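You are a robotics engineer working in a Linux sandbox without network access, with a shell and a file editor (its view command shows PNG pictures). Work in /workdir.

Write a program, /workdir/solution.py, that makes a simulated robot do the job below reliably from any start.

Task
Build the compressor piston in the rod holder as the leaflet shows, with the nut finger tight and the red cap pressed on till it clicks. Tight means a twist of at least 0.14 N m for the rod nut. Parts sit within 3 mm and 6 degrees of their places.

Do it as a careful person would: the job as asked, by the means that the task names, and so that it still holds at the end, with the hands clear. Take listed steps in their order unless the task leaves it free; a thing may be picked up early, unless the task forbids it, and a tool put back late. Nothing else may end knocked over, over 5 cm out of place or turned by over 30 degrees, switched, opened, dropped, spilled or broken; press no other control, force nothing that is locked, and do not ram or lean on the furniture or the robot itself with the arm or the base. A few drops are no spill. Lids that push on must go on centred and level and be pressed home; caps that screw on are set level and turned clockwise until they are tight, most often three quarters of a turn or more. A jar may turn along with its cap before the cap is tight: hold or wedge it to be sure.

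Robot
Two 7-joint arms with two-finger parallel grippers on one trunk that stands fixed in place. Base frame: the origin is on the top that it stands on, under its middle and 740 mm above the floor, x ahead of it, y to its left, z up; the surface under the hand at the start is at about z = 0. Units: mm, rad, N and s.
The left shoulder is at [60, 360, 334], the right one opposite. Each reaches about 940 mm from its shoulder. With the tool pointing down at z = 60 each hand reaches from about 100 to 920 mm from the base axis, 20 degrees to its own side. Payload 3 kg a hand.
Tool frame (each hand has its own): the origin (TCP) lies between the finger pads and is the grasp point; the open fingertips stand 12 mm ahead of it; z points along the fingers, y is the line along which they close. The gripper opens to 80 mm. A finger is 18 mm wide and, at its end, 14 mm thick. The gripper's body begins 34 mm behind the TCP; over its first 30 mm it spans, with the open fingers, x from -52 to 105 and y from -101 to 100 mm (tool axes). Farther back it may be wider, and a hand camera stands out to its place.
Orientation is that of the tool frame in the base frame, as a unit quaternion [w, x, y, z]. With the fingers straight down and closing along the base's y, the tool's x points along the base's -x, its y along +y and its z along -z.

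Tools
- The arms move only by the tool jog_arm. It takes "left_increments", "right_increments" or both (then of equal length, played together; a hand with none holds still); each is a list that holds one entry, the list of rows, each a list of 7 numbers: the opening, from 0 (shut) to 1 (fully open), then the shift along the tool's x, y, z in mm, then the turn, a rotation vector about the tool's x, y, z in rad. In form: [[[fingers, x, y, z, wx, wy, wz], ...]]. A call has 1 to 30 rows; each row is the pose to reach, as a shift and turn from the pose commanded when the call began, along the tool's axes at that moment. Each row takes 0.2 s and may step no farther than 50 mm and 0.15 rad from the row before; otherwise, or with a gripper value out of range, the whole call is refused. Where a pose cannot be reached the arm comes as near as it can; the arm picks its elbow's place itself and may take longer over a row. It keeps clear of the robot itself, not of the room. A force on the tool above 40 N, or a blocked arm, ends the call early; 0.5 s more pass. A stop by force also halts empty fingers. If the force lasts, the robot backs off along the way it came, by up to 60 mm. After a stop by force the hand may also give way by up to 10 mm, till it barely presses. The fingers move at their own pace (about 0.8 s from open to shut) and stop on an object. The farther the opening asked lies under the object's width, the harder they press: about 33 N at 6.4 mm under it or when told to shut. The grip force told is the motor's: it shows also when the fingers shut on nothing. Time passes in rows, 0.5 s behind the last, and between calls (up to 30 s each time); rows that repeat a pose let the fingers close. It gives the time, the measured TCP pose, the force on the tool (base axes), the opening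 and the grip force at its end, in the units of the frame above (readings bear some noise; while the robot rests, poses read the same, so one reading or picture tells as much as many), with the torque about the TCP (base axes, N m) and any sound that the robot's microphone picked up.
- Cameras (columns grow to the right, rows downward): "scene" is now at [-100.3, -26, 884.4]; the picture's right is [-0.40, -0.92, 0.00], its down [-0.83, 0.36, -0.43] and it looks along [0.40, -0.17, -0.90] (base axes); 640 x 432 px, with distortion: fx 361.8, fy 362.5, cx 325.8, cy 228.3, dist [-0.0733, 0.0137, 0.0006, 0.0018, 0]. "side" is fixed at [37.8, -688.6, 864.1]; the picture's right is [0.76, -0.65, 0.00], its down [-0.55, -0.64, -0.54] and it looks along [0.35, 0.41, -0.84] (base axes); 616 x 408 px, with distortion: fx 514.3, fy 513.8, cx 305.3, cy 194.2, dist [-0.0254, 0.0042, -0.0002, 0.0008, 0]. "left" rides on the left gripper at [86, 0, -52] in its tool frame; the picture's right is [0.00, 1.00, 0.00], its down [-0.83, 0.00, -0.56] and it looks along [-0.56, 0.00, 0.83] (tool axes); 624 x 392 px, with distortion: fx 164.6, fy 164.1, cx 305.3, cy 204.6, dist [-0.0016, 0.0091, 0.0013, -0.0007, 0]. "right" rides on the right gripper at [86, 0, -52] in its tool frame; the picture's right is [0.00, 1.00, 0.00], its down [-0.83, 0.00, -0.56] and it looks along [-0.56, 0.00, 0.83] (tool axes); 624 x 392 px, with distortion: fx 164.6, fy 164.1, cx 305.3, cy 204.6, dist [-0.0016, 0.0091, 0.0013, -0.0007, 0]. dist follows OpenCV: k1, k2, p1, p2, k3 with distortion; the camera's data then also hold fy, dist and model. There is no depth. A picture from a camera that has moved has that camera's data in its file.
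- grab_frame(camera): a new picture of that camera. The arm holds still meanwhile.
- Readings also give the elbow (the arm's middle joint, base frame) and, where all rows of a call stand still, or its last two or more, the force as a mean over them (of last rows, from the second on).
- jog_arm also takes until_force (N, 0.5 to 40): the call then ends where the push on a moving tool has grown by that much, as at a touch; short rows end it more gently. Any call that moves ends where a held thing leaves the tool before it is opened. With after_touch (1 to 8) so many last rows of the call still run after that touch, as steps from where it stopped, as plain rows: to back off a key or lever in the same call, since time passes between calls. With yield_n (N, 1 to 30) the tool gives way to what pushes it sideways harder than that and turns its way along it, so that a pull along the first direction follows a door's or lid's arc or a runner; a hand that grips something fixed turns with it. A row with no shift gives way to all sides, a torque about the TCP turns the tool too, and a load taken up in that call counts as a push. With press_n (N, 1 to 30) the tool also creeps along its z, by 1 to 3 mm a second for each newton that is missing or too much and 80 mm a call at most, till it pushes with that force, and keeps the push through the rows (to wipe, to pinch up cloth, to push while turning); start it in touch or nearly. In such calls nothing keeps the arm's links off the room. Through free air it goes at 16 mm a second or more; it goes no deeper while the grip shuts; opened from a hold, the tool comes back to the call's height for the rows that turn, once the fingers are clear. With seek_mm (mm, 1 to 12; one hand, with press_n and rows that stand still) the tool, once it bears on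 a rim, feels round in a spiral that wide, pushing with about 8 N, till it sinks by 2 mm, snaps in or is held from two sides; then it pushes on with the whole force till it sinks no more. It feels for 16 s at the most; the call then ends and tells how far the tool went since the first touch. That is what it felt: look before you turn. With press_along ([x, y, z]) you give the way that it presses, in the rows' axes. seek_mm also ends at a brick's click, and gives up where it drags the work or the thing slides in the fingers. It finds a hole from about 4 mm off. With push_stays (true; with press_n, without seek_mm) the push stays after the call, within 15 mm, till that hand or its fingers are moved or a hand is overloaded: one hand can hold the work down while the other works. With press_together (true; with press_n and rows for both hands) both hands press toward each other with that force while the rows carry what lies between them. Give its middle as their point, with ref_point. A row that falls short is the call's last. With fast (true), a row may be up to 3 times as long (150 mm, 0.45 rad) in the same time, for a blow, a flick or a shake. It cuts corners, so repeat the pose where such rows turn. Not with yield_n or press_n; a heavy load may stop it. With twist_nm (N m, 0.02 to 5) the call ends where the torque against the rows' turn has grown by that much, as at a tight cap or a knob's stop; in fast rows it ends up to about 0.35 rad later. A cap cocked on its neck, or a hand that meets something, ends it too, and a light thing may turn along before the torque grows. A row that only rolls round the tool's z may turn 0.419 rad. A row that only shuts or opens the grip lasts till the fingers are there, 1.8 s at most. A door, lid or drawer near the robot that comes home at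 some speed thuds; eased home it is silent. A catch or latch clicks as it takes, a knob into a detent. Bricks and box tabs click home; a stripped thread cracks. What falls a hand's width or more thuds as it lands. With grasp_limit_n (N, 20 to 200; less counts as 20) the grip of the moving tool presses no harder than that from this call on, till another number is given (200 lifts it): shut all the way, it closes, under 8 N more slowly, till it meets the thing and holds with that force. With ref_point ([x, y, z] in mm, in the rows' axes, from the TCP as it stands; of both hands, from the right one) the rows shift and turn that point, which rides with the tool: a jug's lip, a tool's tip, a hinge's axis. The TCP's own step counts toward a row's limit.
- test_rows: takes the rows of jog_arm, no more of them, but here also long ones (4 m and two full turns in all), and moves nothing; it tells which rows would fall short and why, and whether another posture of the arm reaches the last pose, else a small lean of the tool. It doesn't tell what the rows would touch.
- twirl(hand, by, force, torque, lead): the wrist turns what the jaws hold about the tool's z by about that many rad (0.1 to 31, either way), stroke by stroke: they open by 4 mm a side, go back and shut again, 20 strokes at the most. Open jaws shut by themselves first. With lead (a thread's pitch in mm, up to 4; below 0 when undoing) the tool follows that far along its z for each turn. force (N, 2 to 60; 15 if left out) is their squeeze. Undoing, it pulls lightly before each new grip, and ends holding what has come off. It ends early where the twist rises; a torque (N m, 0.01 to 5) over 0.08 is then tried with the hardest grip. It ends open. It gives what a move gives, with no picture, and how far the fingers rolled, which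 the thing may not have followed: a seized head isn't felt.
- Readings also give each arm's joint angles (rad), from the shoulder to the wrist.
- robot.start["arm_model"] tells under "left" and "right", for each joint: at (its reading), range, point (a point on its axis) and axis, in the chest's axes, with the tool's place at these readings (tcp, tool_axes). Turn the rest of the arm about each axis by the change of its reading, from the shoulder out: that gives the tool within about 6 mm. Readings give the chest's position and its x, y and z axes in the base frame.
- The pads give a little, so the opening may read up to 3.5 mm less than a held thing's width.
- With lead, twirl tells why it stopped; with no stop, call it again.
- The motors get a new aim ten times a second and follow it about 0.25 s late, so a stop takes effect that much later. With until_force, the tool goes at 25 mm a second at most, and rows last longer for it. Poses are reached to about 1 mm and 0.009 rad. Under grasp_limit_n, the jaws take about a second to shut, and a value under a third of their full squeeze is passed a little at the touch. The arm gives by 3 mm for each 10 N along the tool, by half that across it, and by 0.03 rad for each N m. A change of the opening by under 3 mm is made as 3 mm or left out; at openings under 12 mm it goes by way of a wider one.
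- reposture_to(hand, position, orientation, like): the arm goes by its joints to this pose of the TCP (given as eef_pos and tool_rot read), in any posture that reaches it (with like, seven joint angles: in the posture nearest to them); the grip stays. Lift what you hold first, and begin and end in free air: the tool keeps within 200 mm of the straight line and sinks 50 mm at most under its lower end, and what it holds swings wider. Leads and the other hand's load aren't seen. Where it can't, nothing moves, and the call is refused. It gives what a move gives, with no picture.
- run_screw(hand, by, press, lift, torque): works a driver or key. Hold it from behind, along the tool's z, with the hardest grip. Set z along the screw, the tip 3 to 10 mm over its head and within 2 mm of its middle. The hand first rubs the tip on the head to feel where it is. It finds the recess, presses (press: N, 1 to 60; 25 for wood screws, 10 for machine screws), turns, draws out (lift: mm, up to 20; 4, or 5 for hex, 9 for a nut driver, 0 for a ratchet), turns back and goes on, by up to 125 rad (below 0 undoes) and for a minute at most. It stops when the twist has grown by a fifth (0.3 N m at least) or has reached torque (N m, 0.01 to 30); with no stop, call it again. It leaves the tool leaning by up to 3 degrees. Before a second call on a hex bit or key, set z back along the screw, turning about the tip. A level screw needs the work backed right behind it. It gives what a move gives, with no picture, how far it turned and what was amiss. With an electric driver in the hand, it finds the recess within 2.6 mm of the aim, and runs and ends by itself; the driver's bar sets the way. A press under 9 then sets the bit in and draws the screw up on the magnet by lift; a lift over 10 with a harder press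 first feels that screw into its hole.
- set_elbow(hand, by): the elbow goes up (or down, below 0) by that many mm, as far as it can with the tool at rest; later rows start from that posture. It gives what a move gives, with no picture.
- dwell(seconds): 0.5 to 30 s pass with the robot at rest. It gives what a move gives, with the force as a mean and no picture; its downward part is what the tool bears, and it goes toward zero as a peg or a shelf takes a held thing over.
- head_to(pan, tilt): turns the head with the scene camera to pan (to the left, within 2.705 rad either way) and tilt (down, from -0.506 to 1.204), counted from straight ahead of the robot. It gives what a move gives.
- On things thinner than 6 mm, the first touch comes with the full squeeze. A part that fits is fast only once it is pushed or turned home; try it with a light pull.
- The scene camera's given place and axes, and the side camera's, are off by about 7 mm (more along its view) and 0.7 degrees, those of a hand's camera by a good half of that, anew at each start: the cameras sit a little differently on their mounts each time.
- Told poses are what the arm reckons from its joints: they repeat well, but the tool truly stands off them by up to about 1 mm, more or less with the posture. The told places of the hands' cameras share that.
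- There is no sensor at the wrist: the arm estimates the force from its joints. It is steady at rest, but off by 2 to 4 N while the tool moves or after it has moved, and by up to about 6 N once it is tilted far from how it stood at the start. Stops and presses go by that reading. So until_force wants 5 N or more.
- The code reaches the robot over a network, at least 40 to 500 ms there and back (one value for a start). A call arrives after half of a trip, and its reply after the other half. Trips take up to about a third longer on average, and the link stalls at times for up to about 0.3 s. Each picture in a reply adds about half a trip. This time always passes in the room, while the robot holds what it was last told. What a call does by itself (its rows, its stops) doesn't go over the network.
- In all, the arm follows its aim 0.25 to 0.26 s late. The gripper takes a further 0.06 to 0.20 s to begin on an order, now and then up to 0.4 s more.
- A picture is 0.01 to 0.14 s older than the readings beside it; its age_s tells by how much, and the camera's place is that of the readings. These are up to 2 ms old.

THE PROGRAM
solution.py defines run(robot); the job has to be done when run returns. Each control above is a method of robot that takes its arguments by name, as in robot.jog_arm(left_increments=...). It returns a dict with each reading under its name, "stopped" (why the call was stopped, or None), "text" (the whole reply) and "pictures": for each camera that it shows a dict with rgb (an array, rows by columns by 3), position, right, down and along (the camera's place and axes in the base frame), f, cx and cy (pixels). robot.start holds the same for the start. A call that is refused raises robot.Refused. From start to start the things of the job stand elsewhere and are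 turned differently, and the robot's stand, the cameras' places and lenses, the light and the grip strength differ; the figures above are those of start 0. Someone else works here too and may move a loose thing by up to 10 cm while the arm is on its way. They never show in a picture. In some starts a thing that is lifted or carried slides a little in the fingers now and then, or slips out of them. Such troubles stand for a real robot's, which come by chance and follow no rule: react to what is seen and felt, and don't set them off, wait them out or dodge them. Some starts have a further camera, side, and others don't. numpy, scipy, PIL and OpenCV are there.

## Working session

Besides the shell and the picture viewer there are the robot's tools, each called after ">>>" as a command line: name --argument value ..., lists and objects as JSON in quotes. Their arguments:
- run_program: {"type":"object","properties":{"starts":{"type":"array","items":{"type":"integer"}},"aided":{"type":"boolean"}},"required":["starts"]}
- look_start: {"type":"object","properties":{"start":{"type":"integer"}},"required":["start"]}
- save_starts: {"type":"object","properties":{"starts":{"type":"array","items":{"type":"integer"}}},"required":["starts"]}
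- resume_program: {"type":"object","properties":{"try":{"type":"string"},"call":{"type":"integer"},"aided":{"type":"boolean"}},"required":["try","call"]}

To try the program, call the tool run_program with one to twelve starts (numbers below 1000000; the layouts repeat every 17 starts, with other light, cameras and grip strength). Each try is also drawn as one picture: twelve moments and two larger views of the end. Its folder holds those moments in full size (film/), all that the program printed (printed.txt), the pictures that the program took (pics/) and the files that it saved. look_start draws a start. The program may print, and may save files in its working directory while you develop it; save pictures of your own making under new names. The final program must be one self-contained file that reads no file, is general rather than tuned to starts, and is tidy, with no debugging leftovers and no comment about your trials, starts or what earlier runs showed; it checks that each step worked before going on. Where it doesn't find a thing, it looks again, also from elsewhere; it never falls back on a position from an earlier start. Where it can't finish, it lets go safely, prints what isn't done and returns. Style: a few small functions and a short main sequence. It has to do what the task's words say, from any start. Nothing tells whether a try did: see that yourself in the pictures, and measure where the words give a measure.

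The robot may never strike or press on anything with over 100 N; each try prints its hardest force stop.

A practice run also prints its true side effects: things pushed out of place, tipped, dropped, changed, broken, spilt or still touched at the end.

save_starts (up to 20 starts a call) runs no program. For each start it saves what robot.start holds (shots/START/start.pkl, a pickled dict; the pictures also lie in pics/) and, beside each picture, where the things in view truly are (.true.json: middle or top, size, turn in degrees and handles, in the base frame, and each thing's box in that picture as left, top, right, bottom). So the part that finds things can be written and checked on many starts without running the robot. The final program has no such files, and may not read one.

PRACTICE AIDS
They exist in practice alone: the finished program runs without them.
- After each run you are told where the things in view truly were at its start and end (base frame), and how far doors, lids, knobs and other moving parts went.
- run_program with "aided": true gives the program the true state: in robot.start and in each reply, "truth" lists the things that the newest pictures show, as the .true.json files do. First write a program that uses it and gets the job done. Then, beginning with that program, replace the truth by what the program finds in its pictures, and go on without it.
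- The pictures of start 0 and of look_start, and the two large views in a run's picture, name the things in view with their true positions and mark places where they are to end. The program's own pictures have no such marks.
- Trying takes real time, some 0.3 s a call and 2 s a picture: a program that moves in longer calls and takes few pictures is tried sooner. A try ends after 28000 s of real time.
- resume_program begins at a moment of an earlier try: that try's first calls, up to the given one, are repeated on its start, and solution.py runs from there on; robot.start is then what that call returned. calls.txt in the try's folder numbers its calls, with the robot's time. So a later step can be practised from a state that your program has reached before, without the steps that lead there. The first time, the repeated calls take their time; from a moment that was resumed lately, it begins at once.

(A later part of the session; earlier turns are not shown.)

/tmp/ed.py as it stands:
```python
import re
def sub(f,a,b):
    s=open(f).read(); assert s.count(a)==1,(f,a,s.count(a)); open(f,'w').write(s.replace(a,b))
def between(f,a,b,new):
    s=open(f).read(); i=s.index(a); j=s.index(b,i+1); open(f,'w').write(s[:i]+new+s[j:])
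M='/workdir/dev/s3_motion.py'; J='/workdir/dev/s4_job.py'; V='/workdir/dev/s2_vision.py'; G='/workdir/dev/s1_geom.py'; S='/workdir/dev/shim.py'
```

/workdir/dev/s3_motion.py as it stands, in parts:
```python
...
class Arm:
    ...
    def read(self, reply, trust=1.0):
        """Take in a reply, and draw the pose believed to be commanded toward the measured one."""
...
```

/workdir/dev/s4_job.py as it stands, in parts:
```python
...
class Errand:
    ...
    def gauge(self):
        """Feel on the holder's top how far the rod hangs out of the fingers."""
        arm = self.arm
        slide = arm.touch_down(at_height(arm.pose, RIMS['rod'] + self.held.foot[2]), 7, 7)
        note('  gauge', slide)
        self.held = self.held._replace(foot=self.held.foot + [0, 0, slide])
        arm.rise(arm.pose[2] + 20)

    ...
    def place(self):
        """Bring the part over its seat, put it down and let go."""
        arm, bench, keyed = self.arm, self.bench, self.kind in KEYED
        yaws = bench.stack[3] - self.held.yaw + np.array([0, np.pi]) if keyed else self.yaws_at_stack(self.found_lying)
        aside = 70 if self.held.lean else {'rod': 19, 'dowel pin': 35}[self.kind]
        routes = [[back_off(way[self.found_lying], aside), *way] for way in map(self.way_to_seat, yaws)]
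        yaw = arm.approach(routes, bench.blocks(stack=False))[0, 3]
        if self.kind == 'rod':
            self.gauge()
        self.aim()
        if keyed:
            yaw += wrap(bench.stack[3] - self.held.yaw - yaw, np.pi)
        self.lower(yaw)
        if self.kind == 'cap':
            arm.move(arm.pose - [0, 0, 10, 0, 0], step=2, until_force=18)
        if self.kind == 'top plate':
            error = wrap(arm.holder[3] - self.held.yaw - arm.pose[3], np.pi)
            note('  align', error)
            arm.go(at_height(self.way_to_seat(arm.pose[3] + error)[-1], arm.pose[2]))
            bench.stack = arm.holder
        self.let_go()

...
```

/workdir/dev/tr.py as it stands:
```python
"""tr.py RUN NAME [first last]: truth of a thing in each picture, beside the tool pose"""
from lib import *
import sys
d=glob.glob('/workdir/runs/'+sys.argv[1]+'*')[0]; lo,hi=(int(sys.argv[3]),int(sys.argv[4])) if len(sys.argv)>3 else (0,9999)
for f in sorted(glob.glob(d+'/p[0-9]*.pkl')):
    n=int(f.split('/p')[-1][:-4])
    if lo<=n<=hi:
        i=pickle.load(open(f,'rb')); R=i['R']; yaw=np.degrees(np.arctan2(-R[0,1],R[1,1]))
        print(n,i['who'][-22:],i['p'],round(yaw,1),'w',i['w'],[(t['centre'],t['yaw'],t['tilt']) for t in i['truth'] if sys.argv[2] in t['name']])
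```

>>> run_program --starts '[102,103,104,105,106,107]' --aided true

```text
start 102: the program ran to its end; ended at 2118 s after 951 calls; force stops 0; side effects: none; picture: runs/031_start102/film.png
truly, at the start (base frame, mm): piston rod middle [528.0, 51.0, 103.0], turned -88.0 degrees; bottom plate middle [250.0, -138.0, 10.0], turned -68.0 degrees; rider band middle [255.0, -507.0, 6.0], turned -111.0 degrees; ring carrier middle [222.0, -47.0, 7.0], turned -96.0 degrees; scraper ring middle [389.0, -435.0, 4.0], turned -71.0 degrees; ring carrier middle [178.0, 35.0, 7.0], turned -78.0 degrees; sealing ring middle [179.0, -260.0, 4.0], turned -81.0 degrees; ring carrier middle [282.0, 39.0, 7.0], turned -114.0 degrees; sealing ring middle [213.0, -360.0, 4.0], turned -95.0 degrees; band carrier middle [369.0, 21.0, 9.0], turned -79.0 degrees; rider band middle [390.0, -526.0, 6.0], turned -98.0 degrees; dowel pin middle [529.0, 1.0, 21.0], turned -88.0 degrees; dowel pin middle [531.0, -29.0, 21.0], turned -88.0 degrees; top plate middle [336.0, 162.0, 5.0], turned -111.0 degrees; rod washer middle [532.0, -61.0, 20.0], turned -88.0 degrees; rod nut middle [269.0, -215.0, 6.0], turned -104.0 degrees
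truly, at the end (base frame, mm): piston rod middle [363.0, -146.0, 49.0], turned -16.0 degrees; bottom plate middle [250.0, -138.0, 10.0], turned -68.0 degrees; rider band middle [255.0, -507.0, 6.0], turned -111.0 degrees; ring carrier middle [222.0, -47.0, 7.0], turned -96.0 degrees; scraper ring middle [389.0, -435.0, 4.0], turned -71.0 degrees; ring carrier middle [178.0, 35.0, 7.0], turned -78.0 degrees; sealing ring middle [179.0, -260.0, 4.0], turned -81.0 degrees; ring carrier middle [282.0, 39.0, 7.0], turned -114.0 degrees; sealing ring middle [213.0, -360.0, 4.0], turned -95.0 degrees; band carrier middle [369.0, 21.0, 9.0], turned -79.0 degrees; rider band middle [390.0, -526.0, 6.0], turned -98.0 degrees; dowel pin middle [529.0, 1.0, 21.0], turned -88.0 degrees; dowel pin middle [531.0, -29.0, 21.0], turned -88.0 degrees; top plate middle [336.0, 162.0, 5.0], turned -111.0 degrees; rod washer middle [532.0, -61.0, 20.0], turned -88.0 degrees; rod nut middle [269.0, -215.0, 6.0], turned -104.0 degrees
rod: it does not go down onto its seat
rod: it does not go down onto its seat
rod: it does not go down onto its seat
rod: it does not go down onto its seat
rod: it does not go down onto its seat
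rod: it does not go down onto its seat
rod: the arm stopped: it fell short
rod: the arm stopped: it fell short
rod: it is nowhere to be seen
rod: it is nowhere to be seen
rod: it is nowhere to be seen
rod: it is nowhere to be seen
rod: it is nowhere to be seen
rod: it is nowhere to be seen
Stopped: the rod could not be seated. Not built in: rod, bottom plate, rider band, ring carrier, scraper ring, ring carrier, sealing ring, ring carrier, sealing ring, band carrier, rider band, dowel pin, dowel pin, top plate, washer, nut, cap.
robot time 2117.7 calls 951 cpu 523

start 103: the program ran to its end; ended at 1499 s after 805 calls; force stops 1, the hardest at 40 N; side effects: none; picture: runs/031_start103/film.png
truly, at the start (base frame, mm): piston rod middle [481.0, 404.0, 103.0], turned -61.0 degrees; bottom plate middle [251.0, 248.0, 10.0], turned -88.0 degrees; rider band middle [142.0, -72.0, 6.0], turned -95.0 degrees; ring carrier middle [291.0, 350.0, 7.0], turned -61.0 degrees; scraper ring middle [406.0, 19.0, 4.0], turned -87.0 degrees; ring carrier middle [303.0, 433.0, 7.0], turned -93.0 degrees; sealing ring middle [203.0, 141.0, 4.0], turned -66.0 degrees; ring carrier middle [212.0, 501.0, 7.0], turned -78.0 degrees; sealing ring middle [231.0, 21.0, 4.0], turned -83.0 degrees; band carrier middle [384.0, 335.0, 9.0], turned -99.0 degrees; rider band middle [350.0, -76.0, 6.0], turned -99.0 degrees; dowel pin middle [505.0, 360.0, 21.0], turned -61.0 degrees; dowel pin middle [519.0, 334.0, 21.0], turned -61.0 degrees; top plate middle [306.0, 511.0, 5.0], turned -95.0 degrees; rod washer middle [534.0, 306.0, 20.0], turned -61.0 degrees; rod nut middle [357.0, 138.0, 6.0], turned -88.0 degrees
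truly, at the end (base frame, mm): piston rod middle [360.0, 220.0, 103.0], turned -90.0 degrees; bottom plate middle [360.0, 220.0, 90.0], turned 4.0 degrees; rider band middle [360.0, 220.0, 94.0], turned -96.0 degrees; ring carrier middle [360.0, 220.0, 107.0], turned -93.0 degrees; scraper ring middle [360.0, 220.0, 109.0], turned 15.0 degrees; ring carrier middle [360.0, 220.0, 120.0], turned -155.0 degrees; sealing ring middle [360.0, 220.0, 122.0], turned -95.0 degrees; ring carrier middle [360.0, 220.0, 133.0], turned -140.0 degrees; sealing ring middle [360.0, 220.0, 136.0], turned -85.0 degrees; band carrier middle [360.0, 220.0, 149.0], turned -92.0 degrees; rider band middle [360.0, 220.0, 151.0], turned -40.0 degrees; dowel pin middle [359.0, 204.0, 155.0], turned -47.0 degrees; dowel pin middle [360.0, 237.0, 155.0], turned -125.0 degrees; top plate middle [360.0, 220.0, 162.0], turned -92.0 degrees; rod washer middle [360.0, 220.0, 169.0], turned -154.0 degrees; rod nut middle [360.0, 220.0, 177.0], turned -58.0 degrees
rider band: TEST DROP at [350. -75. 216.]
scraper ring: it is not between the fingers
ring carrier: TEST DROP at [304. 435. 254.]
sealing ring: TEST DROP at [300. 125. 255.]
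sealing ring: the arm stopped: stopped in row 6 (left hand): the held thing left the tool; the commanded pose is now the measured one
dowel pin: TEST DROP at [413. 274. 255.]
cap: TEST DROP at [389. 152. 255.]
The piston is built.
robot time 1499.3 calls 805 cpu 92

start 104: the program ran to its end; ended at 2091 s after 870 calls; force stops 0; side effects: none; picture: runs/031_start104/film.png
truly, at the start (base frame, mm): piston rod middle [523.0, 451.0, 103.0], turned -66.0 degrees; bottom plate middle [380.0, 328.0, 10.0], turned -102.0 degrees; rider band middle [206.0, -77.0, 6.0], turned -112.0 degrees; ring carrier middle [241.0, 226.0, 7.0], turned -102.0 degrees; scraper ring middle [326.0, -24.0, 4.0], turned -79.0 degrees; ring carrier middle [176.0, 441.0, 7.0], turned -83.0 degrees; sealing ring middle [284.0, 139.0, 4.0], turned -86.0 degrees; ring carrier middle [222.0, 529.0, 7.0], turned -73.0 degrees; sealing ring middle [153.0, 35.0, 4.0], turned -103.0 degrees; band carrier middle [358.0, 406.0, 9.0], turned -82.0 degrees; rider band middle [354.0, -129.0, 6.0], turned -109.0 degrees; dowel pin middle [543.0, 405.0, 21.0], turned -66.0 degrees; dowel pin middle [555.0, 378.0, 21.0], turned -66.0 degrees; top plate middle [337.0, 564.0, 5.0], turned -111.0 degrees; rod washer middle [569.0, 348.0, 20.0], turned -66.0 degrees; rod nut middle [344.0, 64.0, 6.0], turned -81.0 degrees
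truly, at the end (base frame, mm): piston rod middle [405.0, 349.0, 24.0], turned -65.0 degrees; bottom plate middle [379.0, 327.0, 10.0], turned -102.0 degrees; rider band middle [206.0, -77.0, 6.0], turned -112.0 degrees; ring carrier middle [241.0, 226.0, 7.0], turned -102.0 degrees; scraper ring middle [326.0, -24.0, 4.0], turned -79.0 degrees; ring carrier middle [176.0, 441.0, 7.0], turned -83.0 degrees; sealing ring middle [284.0, 139.0, 4.0], turned -86.0 degrees; ring carrier middle [222.0, 529.0, 7.0], turned -73.0 degrees; sealing ring middle [153.0, 35.0, 4.0], turned -103.0 degrees; band carrier middle [358.0, 406.0, 9.0], turned -82.0 degrees; rider band middle [354.0, -129.0, 6.0], turned -109.0 degrees; dowel pin middle [543.0, 405.0, 21.0], turned -66.0 degrees; dowel pin middle [555.0, 378.0, 21.0], turned -66.0 degrees; top plate middle [337.0, 564.0, 5.0], turned -111.0 degrees; rod washer middle [569.0, 348.0, 20.0], turned -66.0 degrees; rod nut middle [344.0, 64.0, 6.0], turned -81.0 degrees
rod: TEST DROP at [452. 327. 255.]
rod: it is nowhere to be seen
rod: it is nowhere to be seen
rod: it is nowhere to be seen
rod: it is nowhere to be seen
rod: it is nowhere to be seen
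rod: it is nowhere to be seen
rod: it is nowhere to be seen
rod: it is nowhere to be seen
rod: it is nowhere to be seen
rod: it is nowhere to be seen
rod: it is nowhere to be seen
rod: it is nowhere to be seen
rod: it is nowhere to be seen
rod: it is nowhere to be seen
Stopped: the rod could not be seated. Not built in: rod, bottom plate, rider band, ring carrier, scraper ring, ring carrier, sealing ring, ring carrier, sealing ring, band carrier, rider band, dowel pin, dowel pin, top plate, washer, nut, cap.
robot time 2090.8 calls 870 cpu 1111

start 105: the program ran to its end; ended at 2511 s after 1064 calls; force stops 3, the hardest at 56 N; side effects: none; picture: runs/031_start105/film.png
truly, at the start (base frame, mm): piston rod middle [573.0, 342.0, 103.0], turned -112.0 degrees; bottom plate middle [429.0, 334.0, 10.0], turned -94.0 degrees; rider band middle [176.0, -87.0, 6.0], turned -86.0 degrees; ring carrier middle [213.0, 223.0, 7.0], turned -100.0 degrees; scraper ring middle [355.0, 27.0, 4.0], turned -103.0 degrees; ring carrier middle [278.0, 309.0, 7.0], turned -56.0 degrees; sealing ring middle [207.0, 143.0, 4.0], turned -79.0 degrees; ring carrier middle [202.0, 545.0, 7.0], turned -105.0 degrees; sealing ring middle [211.0, 11.0, 4.0], turned -109.0 degrees; band carrier middle [350.0, 423.0, 9.0], turned -116.0 degrees; rider band middle [259.0, -76.0, 6.0], turned -86.0 degrees; dowel pin middle [554.0, 296.0, 21.0], turned -112.0 degrees; dowel pin middle [543.0, 268.0, 21.0], turned -112.0 degrees; top plate middle [463.0, 513.0, 5.0], turned -80.0 degrees; rod washer middle [531.0, 238.0, 20.0], turned -112.0 degrees; rod nut middle [393.0, 136.0, 6.0], turned -87.0 degrees
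truly, at the end (base frame, mm): piston rod middle [400.0, 166.0, 13.0], turned 63.0 degrees; bottom plate middle [430.0, 336.0, 10.0], turned -94.0 degrees; rider band middle [176.0, -87.0, 6.0], turned -86.0 degrees; ring carrier middle [213.0, 223.0, 7.0], turned -100.0 degrees; scraper ring middle [355.0, 27.0, 4.0], turned -103.0 degrees; ring carrier middle [278.0, 309.0, 7.0], turned -56.0 degrees; sealing ring middle [207.0, 143.0, 4.0], turned -79.0 degrees; ring carrier middle [202.0, 545.0, 7.0], turned -105.0 degrees; sealing ring middle [211.0, 11.0, 4.0], turned -109.0 degrees; band carrier middle [350.0, 423.0, 9.0], turned -116.0 degrees; rider band middle [259.0, -76.0, 6.0], turned -86.0 degrees; dowel pin middle [554.0, 296.0, 21.0], turned -112.0 degrees; dowel pin middle [543.0, 268.0, 21.0], turned -112.0 degrees; top plate middle [463.0, 513.0, 5.0], turned -80.0 degrees; rod washer middle [531.0, 238.0, 20.0], turned -112.0 degrees; rod nut middle [399.0, 131.0, 6.0], turned -93.0 degrees
rod: the arm stopped: stopped in row 10 (left hand): the force on the tool passed its limit at 53 N (the readings are from after the stop); the commanded pose is now the measured one
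rod: the arm stopped: stopped in row 10 (left hand): the force on the tool passed its limit at 56 N (the readings are from after the stop); the commanded pose is now the measured one
rod: the arm stopped: stopped in row 8 (left hand): the force on the tool passed its limit at 51 N (the readings are from after the stop); the commanded pose is now the measured one
rod: it is nowhere to be seen
rod: it is nowhere to be seen
rod: it is nowhere to be seen
rod: it is nowhere to be seen
rod: it is nowhere to be seen
rod: it is nowhere to be seen
rod: it is nowhere to be seen
rod: it is nowhere to be seen
rod: it is nowhere to be seen
rod: it is nowhere to be seen
rod: it is nowhere to be seen
Stopped: the rod could not be seated. Not built in: rod, bottom plate, rider band, ring carrier, scraper ring, ring carrier, sealing ring, ring carrier, sealing ring, band carrier, rider band, dowel pin, dowel pin, top plate, washer, nut, cap.
robot time 2510.8 calls 1064 cpu 1243

start 106: the program ran to its end; ended at 910 s after 499 calls; force stops 4, the hardest at 46 N; side effects: none; picture: runs/031_start106/film.png
truly, at the start (base frame, mm): piston rod middle [505.0, 419.0, 103.0], turned -102.0 degrees; bottom plate middle [381.0, 336.0, 10.0], turned -83.0 degrees; rider band middle [259.0, -97.0, 6.0], turned -91.0 degrees; ring carrier middle [289.0, 313.0, 7.0], turned -95.0 degrees; scraper ring middle [396.0, 20.0, 4.0], turned -100.0 degrees; ring carrier middle [245.0, 399.0, 7.0], turned -95.0 degrees; sealing ring middle [201.0, 202.0, 4.0], turned -64.0 degrees; ring carrier middle [182.0, 544.0, 7.0], turned -114.0 degrees; sealing ring middle [211.0, 30.0, 4.0], turned -124.0 degrees; band carrier middle [400.0, 453.0, 9.0], turned -88.0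 degrees; rider band middle [368.0, -97.0, 6.0], turned -88.0 degrees; dowel pin middle [494.0, 370.0, 21.0], turned -102.0 degrees; dowel pin middle [488.0, 341.0, 21.0], turned -102.0 degrees; top plate middle [298.0, 500.0, 5.0], turned -121.0 degrees; rod washer middle [481.0, 310.0, 20.0], turned -102.0 degrees; rod nut middle [330.0, 117.0, 6.0], turned -101.0 degrees
truly, at the end (base frame, mm): piston rod middle [316.0, 137.0, 21.0], turned 13.0 degrees; bottom plate middle [381.0, 336.0, 10.0], turned -83.0 degrees; rider band middle [259.0, -97.0, 6.0], turned -91.0 degrees; ring carrier middle [289.0, 313.0, 7.0], turned -95.0 degrees; scraper ring middle [396.0, 20.0, 4.0], turned -100.0 degrees; ring carrier middle [245.0, 399.0, 7.0], turned -95.0 degrees; sealing ring middle [201.0, 202.0, 4.0], turned -64.0 degrees; ring carrier middle [182.0, 544.0, 7.0], turned -114.0 degrees; sealing ring middle [211.0, 30.0, 4.0], turned -124.0 degrees; band carrier middle [400.0, 453.0, 9.0], turned -88.0 degrees; rider band middle [368.0, -97.0, 6.0], turned -88.0 degrees; top plate middle [298.0, 500.0, 5.0], turned -121.0 degrees; rod washer middle [481.0, 310.0, 20.0], turned -102.0 degrees; rod nut middle [327.0, 115.0, 6.0], turned -103.0 degrees; thread cap middle [433.0, 208.0, 7.0], turned -109.0 degrees; setting block middle [494.0, 368.0, 18.0], turned -102.0 degrees
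rod: it does not go down onto its seat
rod: it does not go down onto its seat
rod: it does not go down onto its seat
rod: the arm stopped: it fell short
rod: the arm stopped: it fell short
rod: the arm stopped: stopped in row 9 (left hand): the force on the tool passed its limit at 40 N (the readings are from after the stop); the commanded pose is now the measured one
rod: the arm stopped: it fell short
rod: the arm stopped: it fell short
rod: the arm stopped: it fell short
rod: the arm stopped: it fell short
rod: the arm stopped: stopped in row 9 (left hand): the force on the tool passed its limit at 45 N (the readings are from after the stop); the commanded pose is now the measured one
rod: the arm stopped: stopped in row 8 (left hand): the force on the tool passed its limit at 40 N (the readings are from after the stop); the commanded pose is now the measured one
rod: the arm stopped: stopped in row 9 (left hand): the force on the tool passed its limit at 46 N (the readings are from after the stop); the commanded pose is now the measured one
rod: it is nowhere to be seen
Stopped: the rod could not be seated. Not built in: rod, bottom plate, rider band, ring carrier, scraper ring, ring carrier, sealing ring, ring carrier, sealing ring, band carrier, rider band, dowel pin, dowel pin, top plate, washer, nut, cap.
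robot time 909.6 calls 499 cpu 120

start 107: the program ran to its end; ended at 2479 s after 979 calls; force stops 0; side effects: none; picture: runs/031_start107/film.png
truly, at the start (base frame, mm): piston rod middle [518.0, 31.0, 103.0], turned -98.0 degrees; bottom plate middle [218.0, -186.0, 10.0], turned -116.0 degrees; rider band middle [234.0, -510.0, 6.0], turned -72.0 degrees; ring carrier middle [186.0, -47.0, 7.0], turned -87.0 degrees; scraper ring middle [335.0, -392.0, 4.0], turned -62.0 degrees; ring carrier middle [248.0, 27.0, 7.0], turned -96.0 degrees; sealing ring middle [215.0, -302.0, 4.0], turned -79.0 degrees; ring carrier middle [213.0, 122.0, 7.0], turned -97.0 degrees; sealing ring middle [213.0, -426.0, 4.0], turned -96.0 degrees; band carrier middle [324.0, 33.0, 9.0], turned -100.0 degrees; rider band middle [414.0, -497.0, 6.0], turned -123.0 degrees; dowel pin middle [512.0, -19.0, 21.0], turned -98.0 degrees; dowel pin middle [508.0, -48.0, 21.0], turned -98.0 degrees; top plate middle [407.0, 136.0, 5.0], turned -114.0 degrees; rod washer middle [504.0, -80.0, 20.0], turned -98.0 degrees; rod nut middle [388.0, -272.0, 6.0], turned -89.0 degrees
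truly, at the end (base frame, mm): piston rod middle [413.0, -100.0, 13.0], turned -4.0 degrees; bottom plate middle [218.0, -186.0, 10.0], turned -116.0 degrees; rider band middle [234.0, -510.0, 6.0], turned -72.0 degrees; ring carrier middle [186.0, -47.0, 7.0], turned -87.0 degrees; scraper ring middle [335.0, -392.0, 4.0], turned -62.0 degrees; ring carrier middle [248.0, 27.0, 7.0], turned -96.0 degrees; sealing ring middle [215.0, -302.0, 4.0], turned -79.0 degrees; ring carrier middle [213.0, 122.0, 7.0], turned -97.0 degrees; sealing ring middle [213.0, -426.0, 4.0], turned -96.0 degrees; band carrier middle [324.0, 33.0, 9.0], turned -100.0 degrees; rider band middle [414.0, -497.0, 6.0], turned -123.0 degrees; dowel pin middle [512.0, -19.0, 21.0], turned -97.0 degrees; dowel pin middle [508.0, -48.0, 21.0], turned -97.0 degrees; top plate middle [407.0, 136.0, 5.0], turned -114.0 degrees; rod washer middle [504.0, -80.0, 20.0], turned -97.0 degrees; rod nut middle [388.0, -272.0, 6.0], turned -89.0 degrees
rod: TEST DROP at [452. -64. 255.]
rod: it is nowhere to be seen
rod: it is nowhere to be seen
rod: it is nowhere to be seen
rod: it is nowhere to be seen
rod: it is nowhere to be seen
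rod: it is nowhere to be seen
rod: it is nowhere to be seen
rod: it is nowhere to be seen
rod: it is nowhere to be seen
rod: it is nowhere to be seen
rod: it is nowhere to be seen
rod: it is nowhere to be seen
rod: it is nowhere to be seen
rod: it is nowhere to be seen
Stopped: the rod could not be seated. Not built in: rod, bottom plate, rider band, ring carrier, scraper ring, ring carrier, sealing ring, ring carrier, sealing ring, band carrier, rider band, dowel pin, dowel pin, top plate, washer, nut, cap.
robot time 2479.2 calls 979 cpu 1405
```

```bash
cd /workdir; for s in 102 105 106; do echo == $s; dev/lg 031_start$s | head -24; done; echo; dev/lg 031_start103 | head -14
```

```text
== 102
fixtures [0.86, 0.72, 0.63] [366.0, -186.0, 0.0, -1.54, 0.0] [536.0, -6.0, 0.0, -1.54, 0.0] [500.0, -374.0, 0.0, -1.68, 0.0]
holder [360.9, -180.08, 0.0, -1.57, 0.0] 0.47
mount [2.68, -3.46, 3.17, 1.27, 7.3, 1.28]
rack [529.71, 51.55, 0.0, -1.54, 0.0] 0.51 331.27 [533.39, -52.43, 0.0, 1.61, 0.0] 0.28 -34.0
holder [360.91, -180.48, 0.0, -1.57, 0.0] 0.48
mount [-4.63, -4.66, -0.46, -2.75, 0.95, -1.26]
STEP rod 0 10
  spot rod [528.61, 51.42, 10.0, -1.54, 0.0] 0.45 1.1
  grasp right Hold(leans=(0,), point=(0, 0, 0), height=156, opening=44, width=11.5) [0.26, -0.0, -0.0]
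  spot rod [528.1, 51.26, 10.0, -1.53, 0.0] 0.45 0.54
  width 11.6
  gauge -6.3
  held [-2.16, -0.01, -1.77, 0.0, 0.0] 0.37
  lower [0.0, 0.0, 0.0, 0.0, 0.0] [0.69, 0.09, 41.0] F
  lower [1.8, 0.0, 0.0, 0.0, 0.0] [0.39, -0.01, 41.3] F
  lower [0.9, 1.56, 0.0, 0.0, 0.0] [-0.21, 0.14, 19.2] F
  lower [-0.9, 1.56, 0.0, 0.0, 0.0] [0.19, 0.04, 10.8] F
  lower [-1.8, 0.0, 0.0, 0.0, 0.0] [-0.21, -0.11, 7.3] F
  lower [-0.9, -1.56, 0.0, 0.0, 0.0] [0.29, 0.55, 7.6] F
  lower [0.9, -1.56, 0.0, 0.0, 0.0] [-1.31, 0.05, 10.3] F
  lower [-0.03, 0.1, 0.0, 0.05, 0.0] [0.12, -0.31, 11.2] F
  lower [0.02, -0.11, 0.0, -0.05, 0.0] [0.47, -0.1, 12.5] F
  lower [-0.06, 0.21, 0.0, 0.1, 0.0] [0.85, 0.49, 14.5] F
  lower [0.04, -0.21, 0.0, -0.1, 0.0] [0.06, 0.01, 13.6] F
== 105
fixtures [0.84, 0.72, 0.59] [362.0, 214.0, 0.0, -1.54, 0.0] [550.0, 288.0, 0.0, -1.94, 0.0] [502.0, -86.0, 0.0, -1.62, 0.0]
holder [360.49, 219.89, 0.0, -1.57, 0.0] 0.45
mount [2.97, -0.2, -9.62, -4.83, 2.55, 5.89]
rack [574.72, 341.76, 0.0, -1.96, 0.0] 0.47 267.81 [535.49, 245.31, 0.0, 1.19, 0.0] 0.26 -65.61
holder [360.41, 220.08, 0.0, -1.57, 0.0] 0.48
mount [1.57, -3.42, -4.39, -1.1, -7.03, -0.16]
STEP rod 0 10
  spot rod [573.96, 342.97, 10.0, -1.96, 0.0] 0.46 1.43
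  grasp left Hold(leans=(0,), point=(0, 0, 0), height=156, opening=44, width=11.5) [0.52, -0.0, -0.0]
  spot rod [574.18, 342.98, 10.0, -1.96, 0.0] 0.47 0.22
  width 11.6
  gauge -6.1
  held [5.67, 0.35, -1.77, 0.0, 0.0] 0.16
TROUBLE the arm stopped: the force on the tool passed its limit at 53 N (the readings are from after the stop)
  gauge -4.4
  held [1.95, -0.88, -0.88, 0.0, 0.0] 0.19
TROUBLE the arm stopped: the force on the tool passed its limit at 56 N (the readings are from after the stop)
  gauge -6.5
  held [2.63, -0.17, -7.77, 0.0, 0.0] 0.2
TROUBLE the arm stopped: the force on the tool passed its limit at 51 N (the readings are from after the stop)
  gauge 8.5
  held [8.14, -0.32, -2.27, 0.0, 0.0] 0.22
  lower [0.0, 0.0, 0.0, 0.0, 0.0] [1.01, -1.49, 19.5] F
  lower [1.8, 0.0, 0.0, 0.0, 0.0] [-0.59, 0.71, 19.0] F
== 106
fixtures [0.83, 0.75, 0.59] [362.0, 222.0, 0.0, -1.54, 0.0] [496.0, 372.0, 0.0, -1.78, 0.0] [490.0, -62.0, 0.0, -1.74, 0.0]
holder [361.29, 220.57, 0.0, -1.56, 0.0] 0.42
mount [-0.76, -2.94, 2.7, -3.06, -1.52, -5.12]
rack [505.99, 420.18, 0.0, -1.79, 0.0] 0.51 327.96 [483.59, 318.85, 0.0, 1.36, 0.0] 0.29 -7.92
holder [360.34, 220.91, 0.0, -1.57, 0.0] 0.47
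mount [-1.95, 0.23, -0.73, 5.44, -0.84, -6.69]
STEP rod 0 10
  spot rod [506.31, 419.84, 10.0, -1.79, 0.0] 0.49 0.46
  grasp left Hold(leans=(0,), point=(0, 0, 0), height=156, opening=44, width=11.5) [1.05, -0.0, -0.0]
  spot rod [506.1, 419.9, 10.0, -1.79, 0.0] 0.51 0.22
  width 11.6
  gauge -5.9
  held [-2.48, -0.78, -1.49, 0.0, 0.0] 0.39
  lower [0.0, 0.0, 0.0, 0.0, 0.0] [0.61, -0.27, 41.4] F
  lower [1.8, 0.0, 0.0, 0.0, 0.0] [0.11, 0.23, 41.3] F
  lower [0.9, 1.56, 0.0, 0.0, 0.0] [-0.19, -0.13, 41.5] F
  lower [-0.9, 1.56, 0.0, 0.0, 0.0] [0.31, -0.03, 41.3] F
  lower [-1.8, 0.0, 0.0, 0.0, 0.0] [0.71, 0.13, 41.3] F
  lower [-0.9, -1.56, 0.0, 0.0, 0.0] [0.31, -0.11, 41.3] F
  lower [0.9, -1.56, 0.0, 0.0, 0.0] [0.11, -0.11, 41.3] F
  lower [-0.13, -0.0, 0.0, 0.05, 0.0] [-0.06, -0.07, 40.9] F
  lower [0.13, -0.0, 0.0, -0.05, 0.0] [-0.22, 0.13, 41.6] F
  lower [-0.26, -0.01, 0.0, 0.1, 0.0] [0.47, 0.04, 10.7] F
  lower [0.26, -0.01, 0.0, -0.1, 0.0] [-0.55, -0.36, 10.6] F

fixtures [0.84, 0.8, 0.57] [366.0, 220.0, 0.0, -1.54, 0.0] [508.0, 360.0, 0.0, -1.06, 0.0] [516.0, 2.0, 0.0, -1.68, 0.0]
holder [359.7, 220.43, 0.0, -1.57, 0.0] 0.44
mount [-0.01, -5.98, -7.09, -4.46, -2.13, 7.82]
rack [481.42, 403.92, 0.0, -1.08, 0.0] 0.47 270.48 [530.76, 312.58, 0.0, 2.07, 0.0] 0.25 -74.34
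holder [360.22, 220.34, 0.0, -1.58, 0.0] 0.49
mount [-3.27, 1.05, 1.58, -10.84, -5.43, -3.41]
STEP rod 0 10
  spot rod [480.35, 404.86, 10.0, -1.08, 0.0] 0.46 1.43
  grasp left Hold(leans=(0,), point=(0, 0, 0), height=156, opening=44, width=11.5) [0.79, -0.0, -0.0]
  spot rod [480.04, 404.65, 10.0, -1.07, 0.0] 0.5 0.37
  width 11.6
  gauge -5.7
  held [-2.88, 0.98, -2.46, 0.0, 0.0] 0.43
  lower [0.0, 0.0, 0.0, 0.0, 0.0] [0.26, -0.08, 17.94] F
```

```bash
cd /workdir; grep -h -A2 "  gauge" runs/030_*/log.txt | grep -E "gauge |held " | head -12; sed -n '/STEP rod/,$p' runs/031_start102/log.txt | head -32 | cut -c1-220; diff <(sed -n '/def aim/,/def way_to_seat/p' dev/old/v30/s4_job.py) <(sed -n '/def aim/,/def way_to_seat/p' dev/s4_job.py); dev/py dev/tr.py 031_start102 "piston rod" 40 80
```

```text
  gauge -0.5
  gauge 0.3
  gauge 0.7
  gauge -0.2
  gauge 0.7
  gauge 0.3
  gauge 0.6
  gauge 0.3
  gauge -0.5
  gauge 0.1
  gauge 0.4
STEP rod 0 10
60 jog_arm l build_in/deliver/_dropping_pick/pick/reach_for/work_with/park/approach/leave/rise/go t 109.3 p [317.3, -180.1, 255.1] w 80.0 F [0.0, -1.4, 1.4] q [0.82, 0.24, 0.32, 1.98, -0.09, 0.94, 1.18]  
62 jog_arm l build_in/deliver/_dropping_pick/pick/reach_for/work_with/park/approach/go t 114.3 p [577.0, 343.9, 344.7] w 80.0 F [-0.2, -0.8, 1.6] q [0.21, -0.1, -0.18, 2.15, -0.02, 1.09, 0.87]  
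63 jog_arm l build_in/deliver/_dropping_pick/pick/reach_for/work_with/park/approach/go t 118.6 p [297.9, 730.9, 429.6] w 80.0 F [0.7, -1.5, 1.2] q [-0.26, -0.48, -0.62, 2.2, -0.28, 1.35, 0.84]  
65 jog_arm r build_in/deliver/_dropping_pick/pick/reach_for/approach/go t 123.9 p [605.2, -368.5, 388.0] w 43.8 F [-0.3, 1.1, -2.9] q [-0.02, -0.04, 0.0, 1.97, 0.0, 1.22, 0.52]  
66 jog_arm r build_in/deliver/_dropping_pick/pick/reach_for/approach/go t 128.1 p [528.6, 52.5, 209.7] w 43.8 F [-0.3, 0.2, -0.2] q [0.41, 0.38, 0.34, 1.91, -0.16, 0.87, 0.56]  
67 PIC build_in/deliver/_dropping_pick/pick/spot/look
  spot rod [528.61, 51.42, 10.0, -1.54, 0.0] 0.45 1.1
  grasp right Hold(leans=(0,), point=(0, 0, 0), height=156, opening=44, width=11.5) [0.26, -0.0, -0.0]
68 jog_arm r build_in/deliver/_dropping_pick/pick/go t 129.8 p [528.7, 51.3, 210.1] w 43.8 F [-0.1, 0.4, 0.0] q [0.41, 0.38, 0.34, 1.91, -0.16, 0.87, 0.56]  
69 jog_arm r build_in/deliver/_dropping_pick/pick t 132.5 p [528.4, 51.6, 166.8] w 43.8 F [-1.3, 0.0, -0.1] q [0.42, 0.45, 0.32, 1.93, -0.19, 0.79, 0.58] {'until_force': 10} 
70 PIC build_in/deliver/_dropping_pick/pick/spot/look
  spot rod [528.1, 51.26, 10.0, -1.53, 0.0] 0.45 0.54
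71 jog_arm r build_in/deliver/_dropping_pick/pick/go t 134.2 p [528.4, 51.5, 166.9] w 43.8 F [-1.3, 0.1, -0.2] q [0.42, 0.45, 0.32, 1.93, -0.19, 0.79, 0.58]  
72 jog_arm r build_in/deliver/_dropping_pick/pick/grip t 135.9 p [527.7, 51.8, 166.9] w 11.6 F [-0.2, -0.2, 0.7] q [0.42, 0.45, 0.32, 1.92, -0.19, 0.8, 0.58]  
  width 11.6
73 jog_arm r build_in/deliver/_dropping_pick/pick/go t 137.8 p [527.5, 51.5, 207.5] w 11.6 F [-0.8, 0.2, -2.9] q [0.41, 0.38, 0.33, 1.91, -0.16, 0.88, 0.56]  
74 jog_arm r build_in/deliver/place/approach/leave/rise/go t 139.2 p [527.9, 51.0, 254.9] w 11.6 F [-0.9, -0.2, -3.9] q [0.4, 0.32, 0.35, 1.87, -0.12, 0.98, 0.54]  
76 jog_arm r build_in/deliver/place/approach/go t 142.2 p [429.3, -165.2, 240.8] w 11.6 F [0.4, 2.1, -4.7] q [0.24, -0.26, 0.25, 2.61, 0.09, 0.79, 0.19]  
77 jog_arm r build_in/deliver/place/gauge/touch_down t 147.2 p [429.1, -163.9, 193.7] w 11.6 F [-1.2, 0.2, -3.3] q [0.23, -0.16, 0.27, 2.65, 0.07, 0.65, 0.22] {'until_force': 8} 
  gauge -6.3
78 jog_arm r build_in/deliver/place/gauge/rise/go t 148.3 p [428.9, -164.4, 214.1] w 11.6 F [-0.8, 0.8, -4.7] q [0.23, -0.21, 0.26, 2.64, 0.08, 0.71, 0.2]  
79 PIC build_in/deliver/place/aim/look
  held [-2.16, -0.01, -1.77, 0.0, 0.0] 0.37
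80 jog_arm r build_in/deliver/place/lower/go t 151.4 p [362.5, -179.4, 200.4] w 11.6 F [-2.1, 0.5, -2.6] q [0.29, -0.38, 0.27, 2.84, 0.16, 0.67, 0.2]  
81 jog_arm r build_in/deliver/place/lower/feel_in/touch_down t 153.4 p [363.7, -179.5, 200.7] w 11.6 F [-1.3, 1.3, -3.3] q [0.29, -0.38, 0.27, 2.84, 0.16, 0.67, 0.2] {'until_force': 8} 
  lower [0.0, 0.0, 0.0, 0.0, 0.0] [0.69, 0.09, 41.0] stopped in row 6 (right hand): the force on the tool changed by as much as was asked; the commanded pose now lies on the row's line, as far along as the tool got
82 jog_arm r build_in/deliver/place/lower/feel_in/rise/go t 154.5 p [363.8, -179.8, 204.1] w 11.6 F [-0.1, 1.1, -3.6] q [0.29, -0.39, 0.27, 2.84, 0.16, 0.69, 0.2]  
83 jog_arm r build_in/deliver/place/lower/feel_in/touch_down t 156.8 p [365.2, -179.6, 201.0] w 11.6 F [-0.7, 0.6, -2.7] q [0.29, -0.38, 0.27, 2.84, 0.16, 0.67, 0.2] {'until_force': 8} 
  lower [1.8, 0.0, 0.0, 0.0, 0.0] [0.39, -0.01, 41.3] stopped in row 8 (right hand): the force on the tool changed by as much as was asked; the commanded pose now lies on the row's line, as far along as the tool got
84 jog_arm r build_in/deliver/place/lower/feel_in/rise/go t 158.0 p [365.1, -179.5, 203.5] w 11.6 F [-1.1, 0.6, -2.6] q [0.29, -0.38, 0.27, 2.84, 0.16, 0.68, 0.2]  
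85 jog_arm r build_in/deliver/place/lower/feel_in/touch_down t 161.8 p [363.2, -178.7, 189.9] w 11.6 F [-1.7, 0.8, -1.8] q [0.29, -0.35, 0.28, 2.85, 0.16, 0.63, 0.2] {'until_force': 8} 
16c16,17
<             self.held = Held(attitude(0, lean).T @ np.r_[found.where[:2], guess[2]], found.where[3], self.held.lean)
---
>             foot = np.r_[found.where[:2], min(guess[2], found.where[2] + 2)]
>             self.held = Held(attitude(0, lean).T @ foot, found.where[3], self.held.lean)
42 survey/view/look [423.6 -30.1 350.2] 0.1 w 80.0 [([528.0, 51.0, 103.0], -88.0, 0)]
45 ey/calibrate/view/look [ 361.  -179.6   72.7] -0.0 w 80.0 [([528.0, 51.0, 103.0], -88.0, 0)]
51 ey/calibrate/view/look [ 435.1 -138.   163.7] -15.0 w 80.0 [([528.0, 51.0, 103.0], -88.0, 0)]
55 ey/calibrate/view/look [ 401.1 -179.6   73.9] 90.0 w 80.0 [([528.0, 51.0, 103.0], -88.0, 0)]
59 ey/calibrate/view/look [ 316.9 -180.   108.2] -0.1 w 80.0 [([528.0, 51.0, 103.0], -88.0, 0)]
67 ng_pick/pick/spot/look [528.6  52.5 209.7] 14.9 w 43.8 [([528.0, 51.0, 103.0], -88.0, 0)]
70 ng_pick/pick/spot/look [528.4  51.6 166.8] 14.9 w 43.8 [([528.0, 51.0, 103.0], -88.0, 0)]
79 deliver/place/aim/look [ 428.9 -164.4  214.1] 12.7 w 11.6 [([429.0, -164.0, 150.0], -90.0, 0)]
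```

```bash
cd /workdir; cat > /tmp/e.py <<'EOF'
exec(open('/tmp/ed.py').read())
sub(J,"aside = 70 if self.held.lean else {'rod': 19, 'dowel pin': 35}[self.kind]","aside = 70 if self.found_lying else {'rod': 19, 'dowel pin': 35}.get(self.kind, 70)")
sub(J,"self.held.foot + [0, 0, slide])","self.held.foot + [0, 0, max(slide, -1)])")
EOF
python /tmp/e.py; for s in 104 107; do echo == $s; dev/lg 031_start$s "TEST DROP" | head -16; done; for s in 102 105 106; do echo == $s; dev/lg 031_start$s "search" | head -7; done; echo; dev/lg 031_start103 | grep -E "TROUBLE|STEP|search|inspect|grasp|pat" | cut -c1-140
```

```text
== 104
TROUBLE TEST DROP at [452. 327. 255.]
  search rod [[446.0, 368.0], [554.0, 436.0], [364.0, 322.0], [524.08, 450.44]] 3
  inspect rod [446.0, 368.0] [348.74, 315.03, 20.27, 0.4, 1.65] 0.21 -48.26
  inspect rod [554.0, 436.0] [557.92, 478.45, 117.5, 4.87, 2.23] 0.11 -99.45
  inspect rod [364.0, 322.0] [454.99, 363.04, 7.43, 3.53, 1.19] 0.13 -92.12
  inspect rod [524.08, 450.44] [555.89, 426.49, 4.37, 2.23, 0.58] 0.14 -84.67
TROUBLE it is nowhere to be seen
  search rod [[434.0, 360.0], [540.0, 450.0], [524.08, 450.44]] 2
  inspect rod [434.0, 360.0] [471.01, 375.56, 7.46, 3.58, 1.2] 0.13 -90.19
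  inspect rod [540.0, 450.0] [515.78, 437.97, 1.87, 1.12, 0.24] 0.1 -105.66
  inspect rod [524.08, 450.44] [519.21, 430.4, 1.88, 1.49, 0.24] 0.09 -110.55
TROUBLE it is nowhere to be seen
  search rod [[442.0, 364.0], [542.0, 448.0], [524.08, 450.44]] 2
  inspect rod [542.0, 448.0] [503.12, 505.74, 113.97, 5.05, 2.2] 0.11 -97.58
  inspect rod [442.0, 364.0] [348.54, 315.02, 20.27, 0.4, 1.65] 0.23 -39.5
  inspect rod [524.08, 450.44] [564.47, 425.61, 4.44, 2.39, 0.59] 0.12 -95.31
== 107
TROUBLE TEST DROP at [452. -64. 255.]
  search rod [[410.0, -80.0], [324.0, 34.0], [538.0, 30.0], [180.0, -50.0], [517.11, 30.08]] 4
  inspect rod [410.0, -80.0] [410.44, -9.75, 46.28, 4.73, 1.79] 0.12 -100.19
  inspect rod [324.0, 34.0] [272.36, 89.98, 7.38, 5.4, 1.18] 0.06 -131.71
  inspect rod [538.0, 30.0] [534.06, 87.13, 155.72, 4.93, 2.54] 0.07 -114.5
  inspect rod [180.0, -50.0] [215.82, -2.78, 5.06, 4.07, 0.69] 0.05 -128.27
  inspect rod [517.11, 30.08] [496.49, 53.86, 2.67, 5.56, 0.34] 0.1 -101.86
TROUBLE it is nowhere to be seen
  search rod [[408.0, -74.0], [532.0, 32.0], [214.0, 114.0], [517.11, 30.08]] 3
  inspect rod [214.0, 114.0] [250.92, 132.31, 3.74, 3.65, 0.49] 0.04 -125.98
  inspect rod [408.0, -74.0] [396.44, -9.4, 20.27, 4.85, 1.65] 0.17 -68.6
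  inspect rod [532.0, 32.0] [547.68, 114.62, 7.78, 4.58, 1.33] 0.13 -92.89
  inspect rod [517.11, 30.08] [481.24, 28.63, 4.09, 6.39, 0.54] 0.07 -118.28
TROUBLE it is nowhere to be seen
  search rod [[408.0, -76.0], [538.0, 30.0], [517.11, 30.08]] 2
  inspect rod [408.0, -76.0] [394.64, -9.74, 20.27, 4.89, 1.65] 0.2 -52.73
== 102
  search rod [[372.0, -166.0], [364.0, 30.0], [550.0, 52.0], [528.1, 51.26]] 3
  inspect rod [372.0, -166.0] [380.82, -61.71, 7.01, 4.54, 1.07] 0.12 -99.86
  inspect rod [364.0, 30.0] [406.41, 12.05, 4.25, 2.62, 0.56] 0.06 -122.52
  inspect rod [550.0, 52.0] [502.29, 27.68, 4.58, 0.76, 0.61] 0.1 -104.37
  inspect rod [528.1, 51.26] [483.96, 57.42, 4.06, 6.2, 0.53] 0.11 -98.53
TROUBLE it is nowhere to be seen
  search rod [[358.0, -182.0], [544.0, 54.0], [528.1, 51.26]] 2
== 105
  search rod [[412.0, 178.0], [596.0, 342.0], [204.0, 220.0], [550.0, 492.0], [574.18, 342.98]] 4
  inspect rod [412.0, 178.0] [468.68, 225.83, 12.91, 3.98, 1.54] 0.27 -17.51
  inspect rod [596.0, 342.0] [536.49, 280.67, 6.35, 0.94, 0.92] 0.11 -102.13
  inspect rod [204.0, 220.0] [191.01, 150.87, 6.64, 1.33, 0.98] 0.06 -129.84
  inspect rod [550.0, 492.0] [565.96, 415.25, 12.12, 1.93, 0.47] 0.07 -116.11
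  inspect rod [574.18, 342.98] [548.08, 356.98, 162.03, 5.71, 2.6] 0.03 -123.61
TROUBLE it is nowhere to be seen
== 106
  search rod [[330.0, 110.0], [394.0, 454.0], [252.0, -80.0], [506.1, 419.9]] 3
  inspect rod [330.0, 110.0] [354.39, 45.16, 29.19, 2.05, 1.65] 0.25 -27.56
  inspect rod [394.0, 454.0] [452.7, 423.9, 5.4, 2.53, 0.74] 0.07 -121.36
  inspect rod [252.0, -80.0] [183.81, -102.71, 161.49, 0.27, 2.6] 0.1 -96.39
  inspect rod [506.1, 419.9] [514.9, 414.86, 2.12, 2.44, 0.27] 0.14 -83.19
TROUBLE it is nowhere to be seen

STEP rod 0 10
  grasp left Hold(leans=(0,), point=(0, 0, 0), height=156, opening=44, width=11.5) [0.79, -0.0, -0.0]
  pat 0.4 F
STEP bottom plate 0 80
  grasp left Hold(leans=(0.72,), point=(-8, 0, 11), height=13, opening=66, width=45.1) [-2.09, 0.72, 0.72]
  pat 0.84 F
STEP rider band 0 88
  grasp left Hold(leans=(0.72, 0.82), point=(-8, 0, 11), height=4, opening=72, width=55) [-1.31, 0.72, 0.72]
TROUBLE TEST DROP at [350. -75. 216.]
  search rider band [[358.0, -98.0], [142.0, -70.0], [352.0, -78.0]] 1
  inspect rider band [358.0, -98.0] [352.1, -80.26, 5.14, 1.81, 0.18] 0.33 11.33
  inspect rider band [142.0, -70.0] [142.02, -71.04, 0.0, 1.62, 0.0] 0.66 138.64
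  grasp left Hold(leans=(0.72, 0.82), point=(-8, 0, 11), height=4, opening=72, width=55) [-0.26, 0.72, 0.72]
  pat 0.34 F
STEP ring carrier 0 100
  grasp left Hold(leans=(0.72, 0.82, 0.9), point=(-8, 0, 11), height=8, opening=66, width=40.8) [0.52, 0.72, 0.72]
  pat 0.44 F
STEP scraper ring 0 105
  grasp left Hold(leans=(0.72, 0.82), point=(-8, 0, 11), height=3, opening=72, width=55) [-2.62, 0.72, 0.72]
TROUBLE it is not between the fingers
  pat 0.64 F
STEP ring carrier 0 113.5
  grasp left Hold(leans=(0.72, 0.82, 0.9), point=(-8, 0, 11), height=8, opening=66, width=40.8) [0.79, 0.72, 0.72]
TROUBLE TEST DROP at [304. 435. 254.]
  search ring carrier [[330.0, 446.0], [498.0, 402.0], [392.0, 238.0], [678.0, 256.0], [216.0, 500.0], [320.0, 440.0]] 5
  inspect ring carrier [330.0, 446.0] [318.71, 441.78, 0.0, 5.59, 0.0] 0.53 105.31
  grasp left Hold(leans=(0.72, 0.82, 0.9), point=(-8, 0, 11), height=8, opening=66, width=40.8) [1.05, 0.72, 0.72]
  pat 0.34 F
STEP sealing ring 0 118.5
  grasp left Hold(leans=(0.72, 0.82), point=(-8, 0, 11), height=3, opening=72, width=55) [-0.79, 0.72, 0.72]
TROUBLE TEST DROP at [300. 125. 255.]
  search sealing ring [[284.0, 58.0], [382.0, 248.0], [232.0, 22.0], [288.0, 58.0]] 2
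  inspect sealing ring [284.0, 58.0] [286.43, 58.86, 0.0, 4.25, 0.0] 0.57 100.21
  grasp left Hold(leans=(0.72, 0.82), point=(-8, 0, 11), height=3, opening=72, width=55) [0.26, 0.72, 0.72]
  pat 0.64 F
STEP ring carrier 0 127
  grasp left Hold(leans=(0.72, 0.82, 0.9), point=(-8, 0, 11), height=8, opening=66, width=40.8) [0.79, 0.72, 0.72]
  pat 0.24 F
STEP sealing ring 0 132
  grasp left Hold(leans=(0.72, 0.82), point=(-8, 0, 11), height=3, opening=72, width=55) [-0.79, 0.72, 0.72]
TROUBLE the arm stopped: the held thing left the tool
  search sealing ring [[374.0, 250.0], [232.0, 22.0]] 1
  inspect sealing ring [374.0, 250.0] [362.88, 245.21, 28.0, 1.47, 1.57] 0.13 -58.13
  inspect sealing ring [232.0, 22.0] [230.18, 22.1, 0.0, 1.21, 0.0] 0.6 110.6
  grasp left Hold(leans=(0.72, 0.82), point=(-8, 0, 11), height=3, opening=72, width=55) [-0.26, 0.72, 0.72]
  pat 0.44 F
STEP band carrier 0 140
  grasp left Hold(leans=(0.72, 0.82, 0.9), point=(-8, 0, 11), height=10, opening=66, width=45.1) [1.05, 0.72, 0.72]
  pat 0.94 F
STEP rider band 0 145
  grasp left Hold(leans=(0.72, 0.82), point=(-8, 0, 11), height=4, opening=72, width=55) [-1.57, 0.72, 0.72]
  pat 0.44 F
STEP dowel pin -17 145
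  grasp left Hold(leans=(0, -0.25), point=(-3.5, 0, 9), height=16.5, opening=20, width=4.9) [-0.79, 0.0, 0.0]
  pat 1.1 F
STEP dowel pin 17 145
  grasp left Hold(leans=(0, -0.25), point=(-3.5, 0, 9), height=16.5, opening=20, width=4.9) [-1.31, 0.0, 0.0]
TROUBLE TEST DROP at [413. 274. 255.]
  search dowel pin [[508.0, 396.0], [394.0, 242.0], [508.0, 362.0], [476.0, 266.0], [504.08, 360.84], [518.34, 334.45]] 8
  inspect dowel pin [508.0, 396.0] [517.31, 403.85, 6.9, 3.7, 1.57] 0.28 -1.54
  inspect dowel pin [394.0, 242.0] [411.86, 241.43, 2.34, 3.12, 1.16] 0.2 -7.36
  inspect dowel pin [508.0, 362.0] [504.08, 361.4, -0.8, 2.08, 0.0] 0.24 -4.34
  inspect dowel pin [476.0, 266.0] [485.48, 263.97, 2.9, 2.99, 1.57] 0.5 13.77
  grasp right Hold(leans=(0, 0.25, 0.5, -0.25, -0.45), point=(-6.1, 0, 9.1), height=10.6, opening=36.4, width=None) [3.12, -0.25, 1.32]
  search dowel pin [[508.0, 396.0], [416.0, -98.0], [394.0, 242.0], [524.0, 334.0], [504.08, 360.84], [518.34, 334.45]] 8
  inspect dowel pin [416.0, -98.0] [427.82, -99.41, 2.9, 3.13, 1.57] 0.48 12.5
  grasp left Hold(leans=(1.57,), point=(-12, 0, 9.5), height=10.6, opening=20, width=4.9) [-0.01, -0.0, 1.57]
  pat 1.0 F
STEP top plate 0 157
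  grasp left Hold(leans=(0.72, 0.82), point=(-8, 0, 11), height=3.5, opening=70, width=53) [0.79, 0.72, 0.72]
  pat 0.94 F
STEP washer 0 167
  grasp left Hold(leans=(0.45, 0.65, 0.85), point=(-7, 0, 11), height=2.6, opening=40, width=22.5) [1.31, 0.45, 0.45]
  pat 1.04 F
STEP nut 0 171
  grasp left Hold(leans=(0.45, 0.65, 0.85), point=(-6, 0, 11), height=4.5, opening=36, width=19.7) [-1.83, 0.85, 0.85]
  pat 0.44 F
STEP cap 0 186
  grasp left Hold(leans=(0.45, 0.65, 0.85), point=(-6, 0, 11), height=5, opening=36, width=18.1) [3.93, 0.45, 0.45]
TROUBLE TEST DROP at [389. 152. 255.]
  search cap [[398.0, 134.0], [398.0, 134.0]] 1
  inspect cap [398.0, 134.0] [396.46, 134.16, 0.0, 4.15, 0.0] 0.71 84.35
  grasp left Hold(leans=(0.45, 0.65, 0.85), point=(-6, 0, 11), height=5, opening=36, width=18.1) [4.45, 0.45, 0.45]
  pat 0.14 F
```

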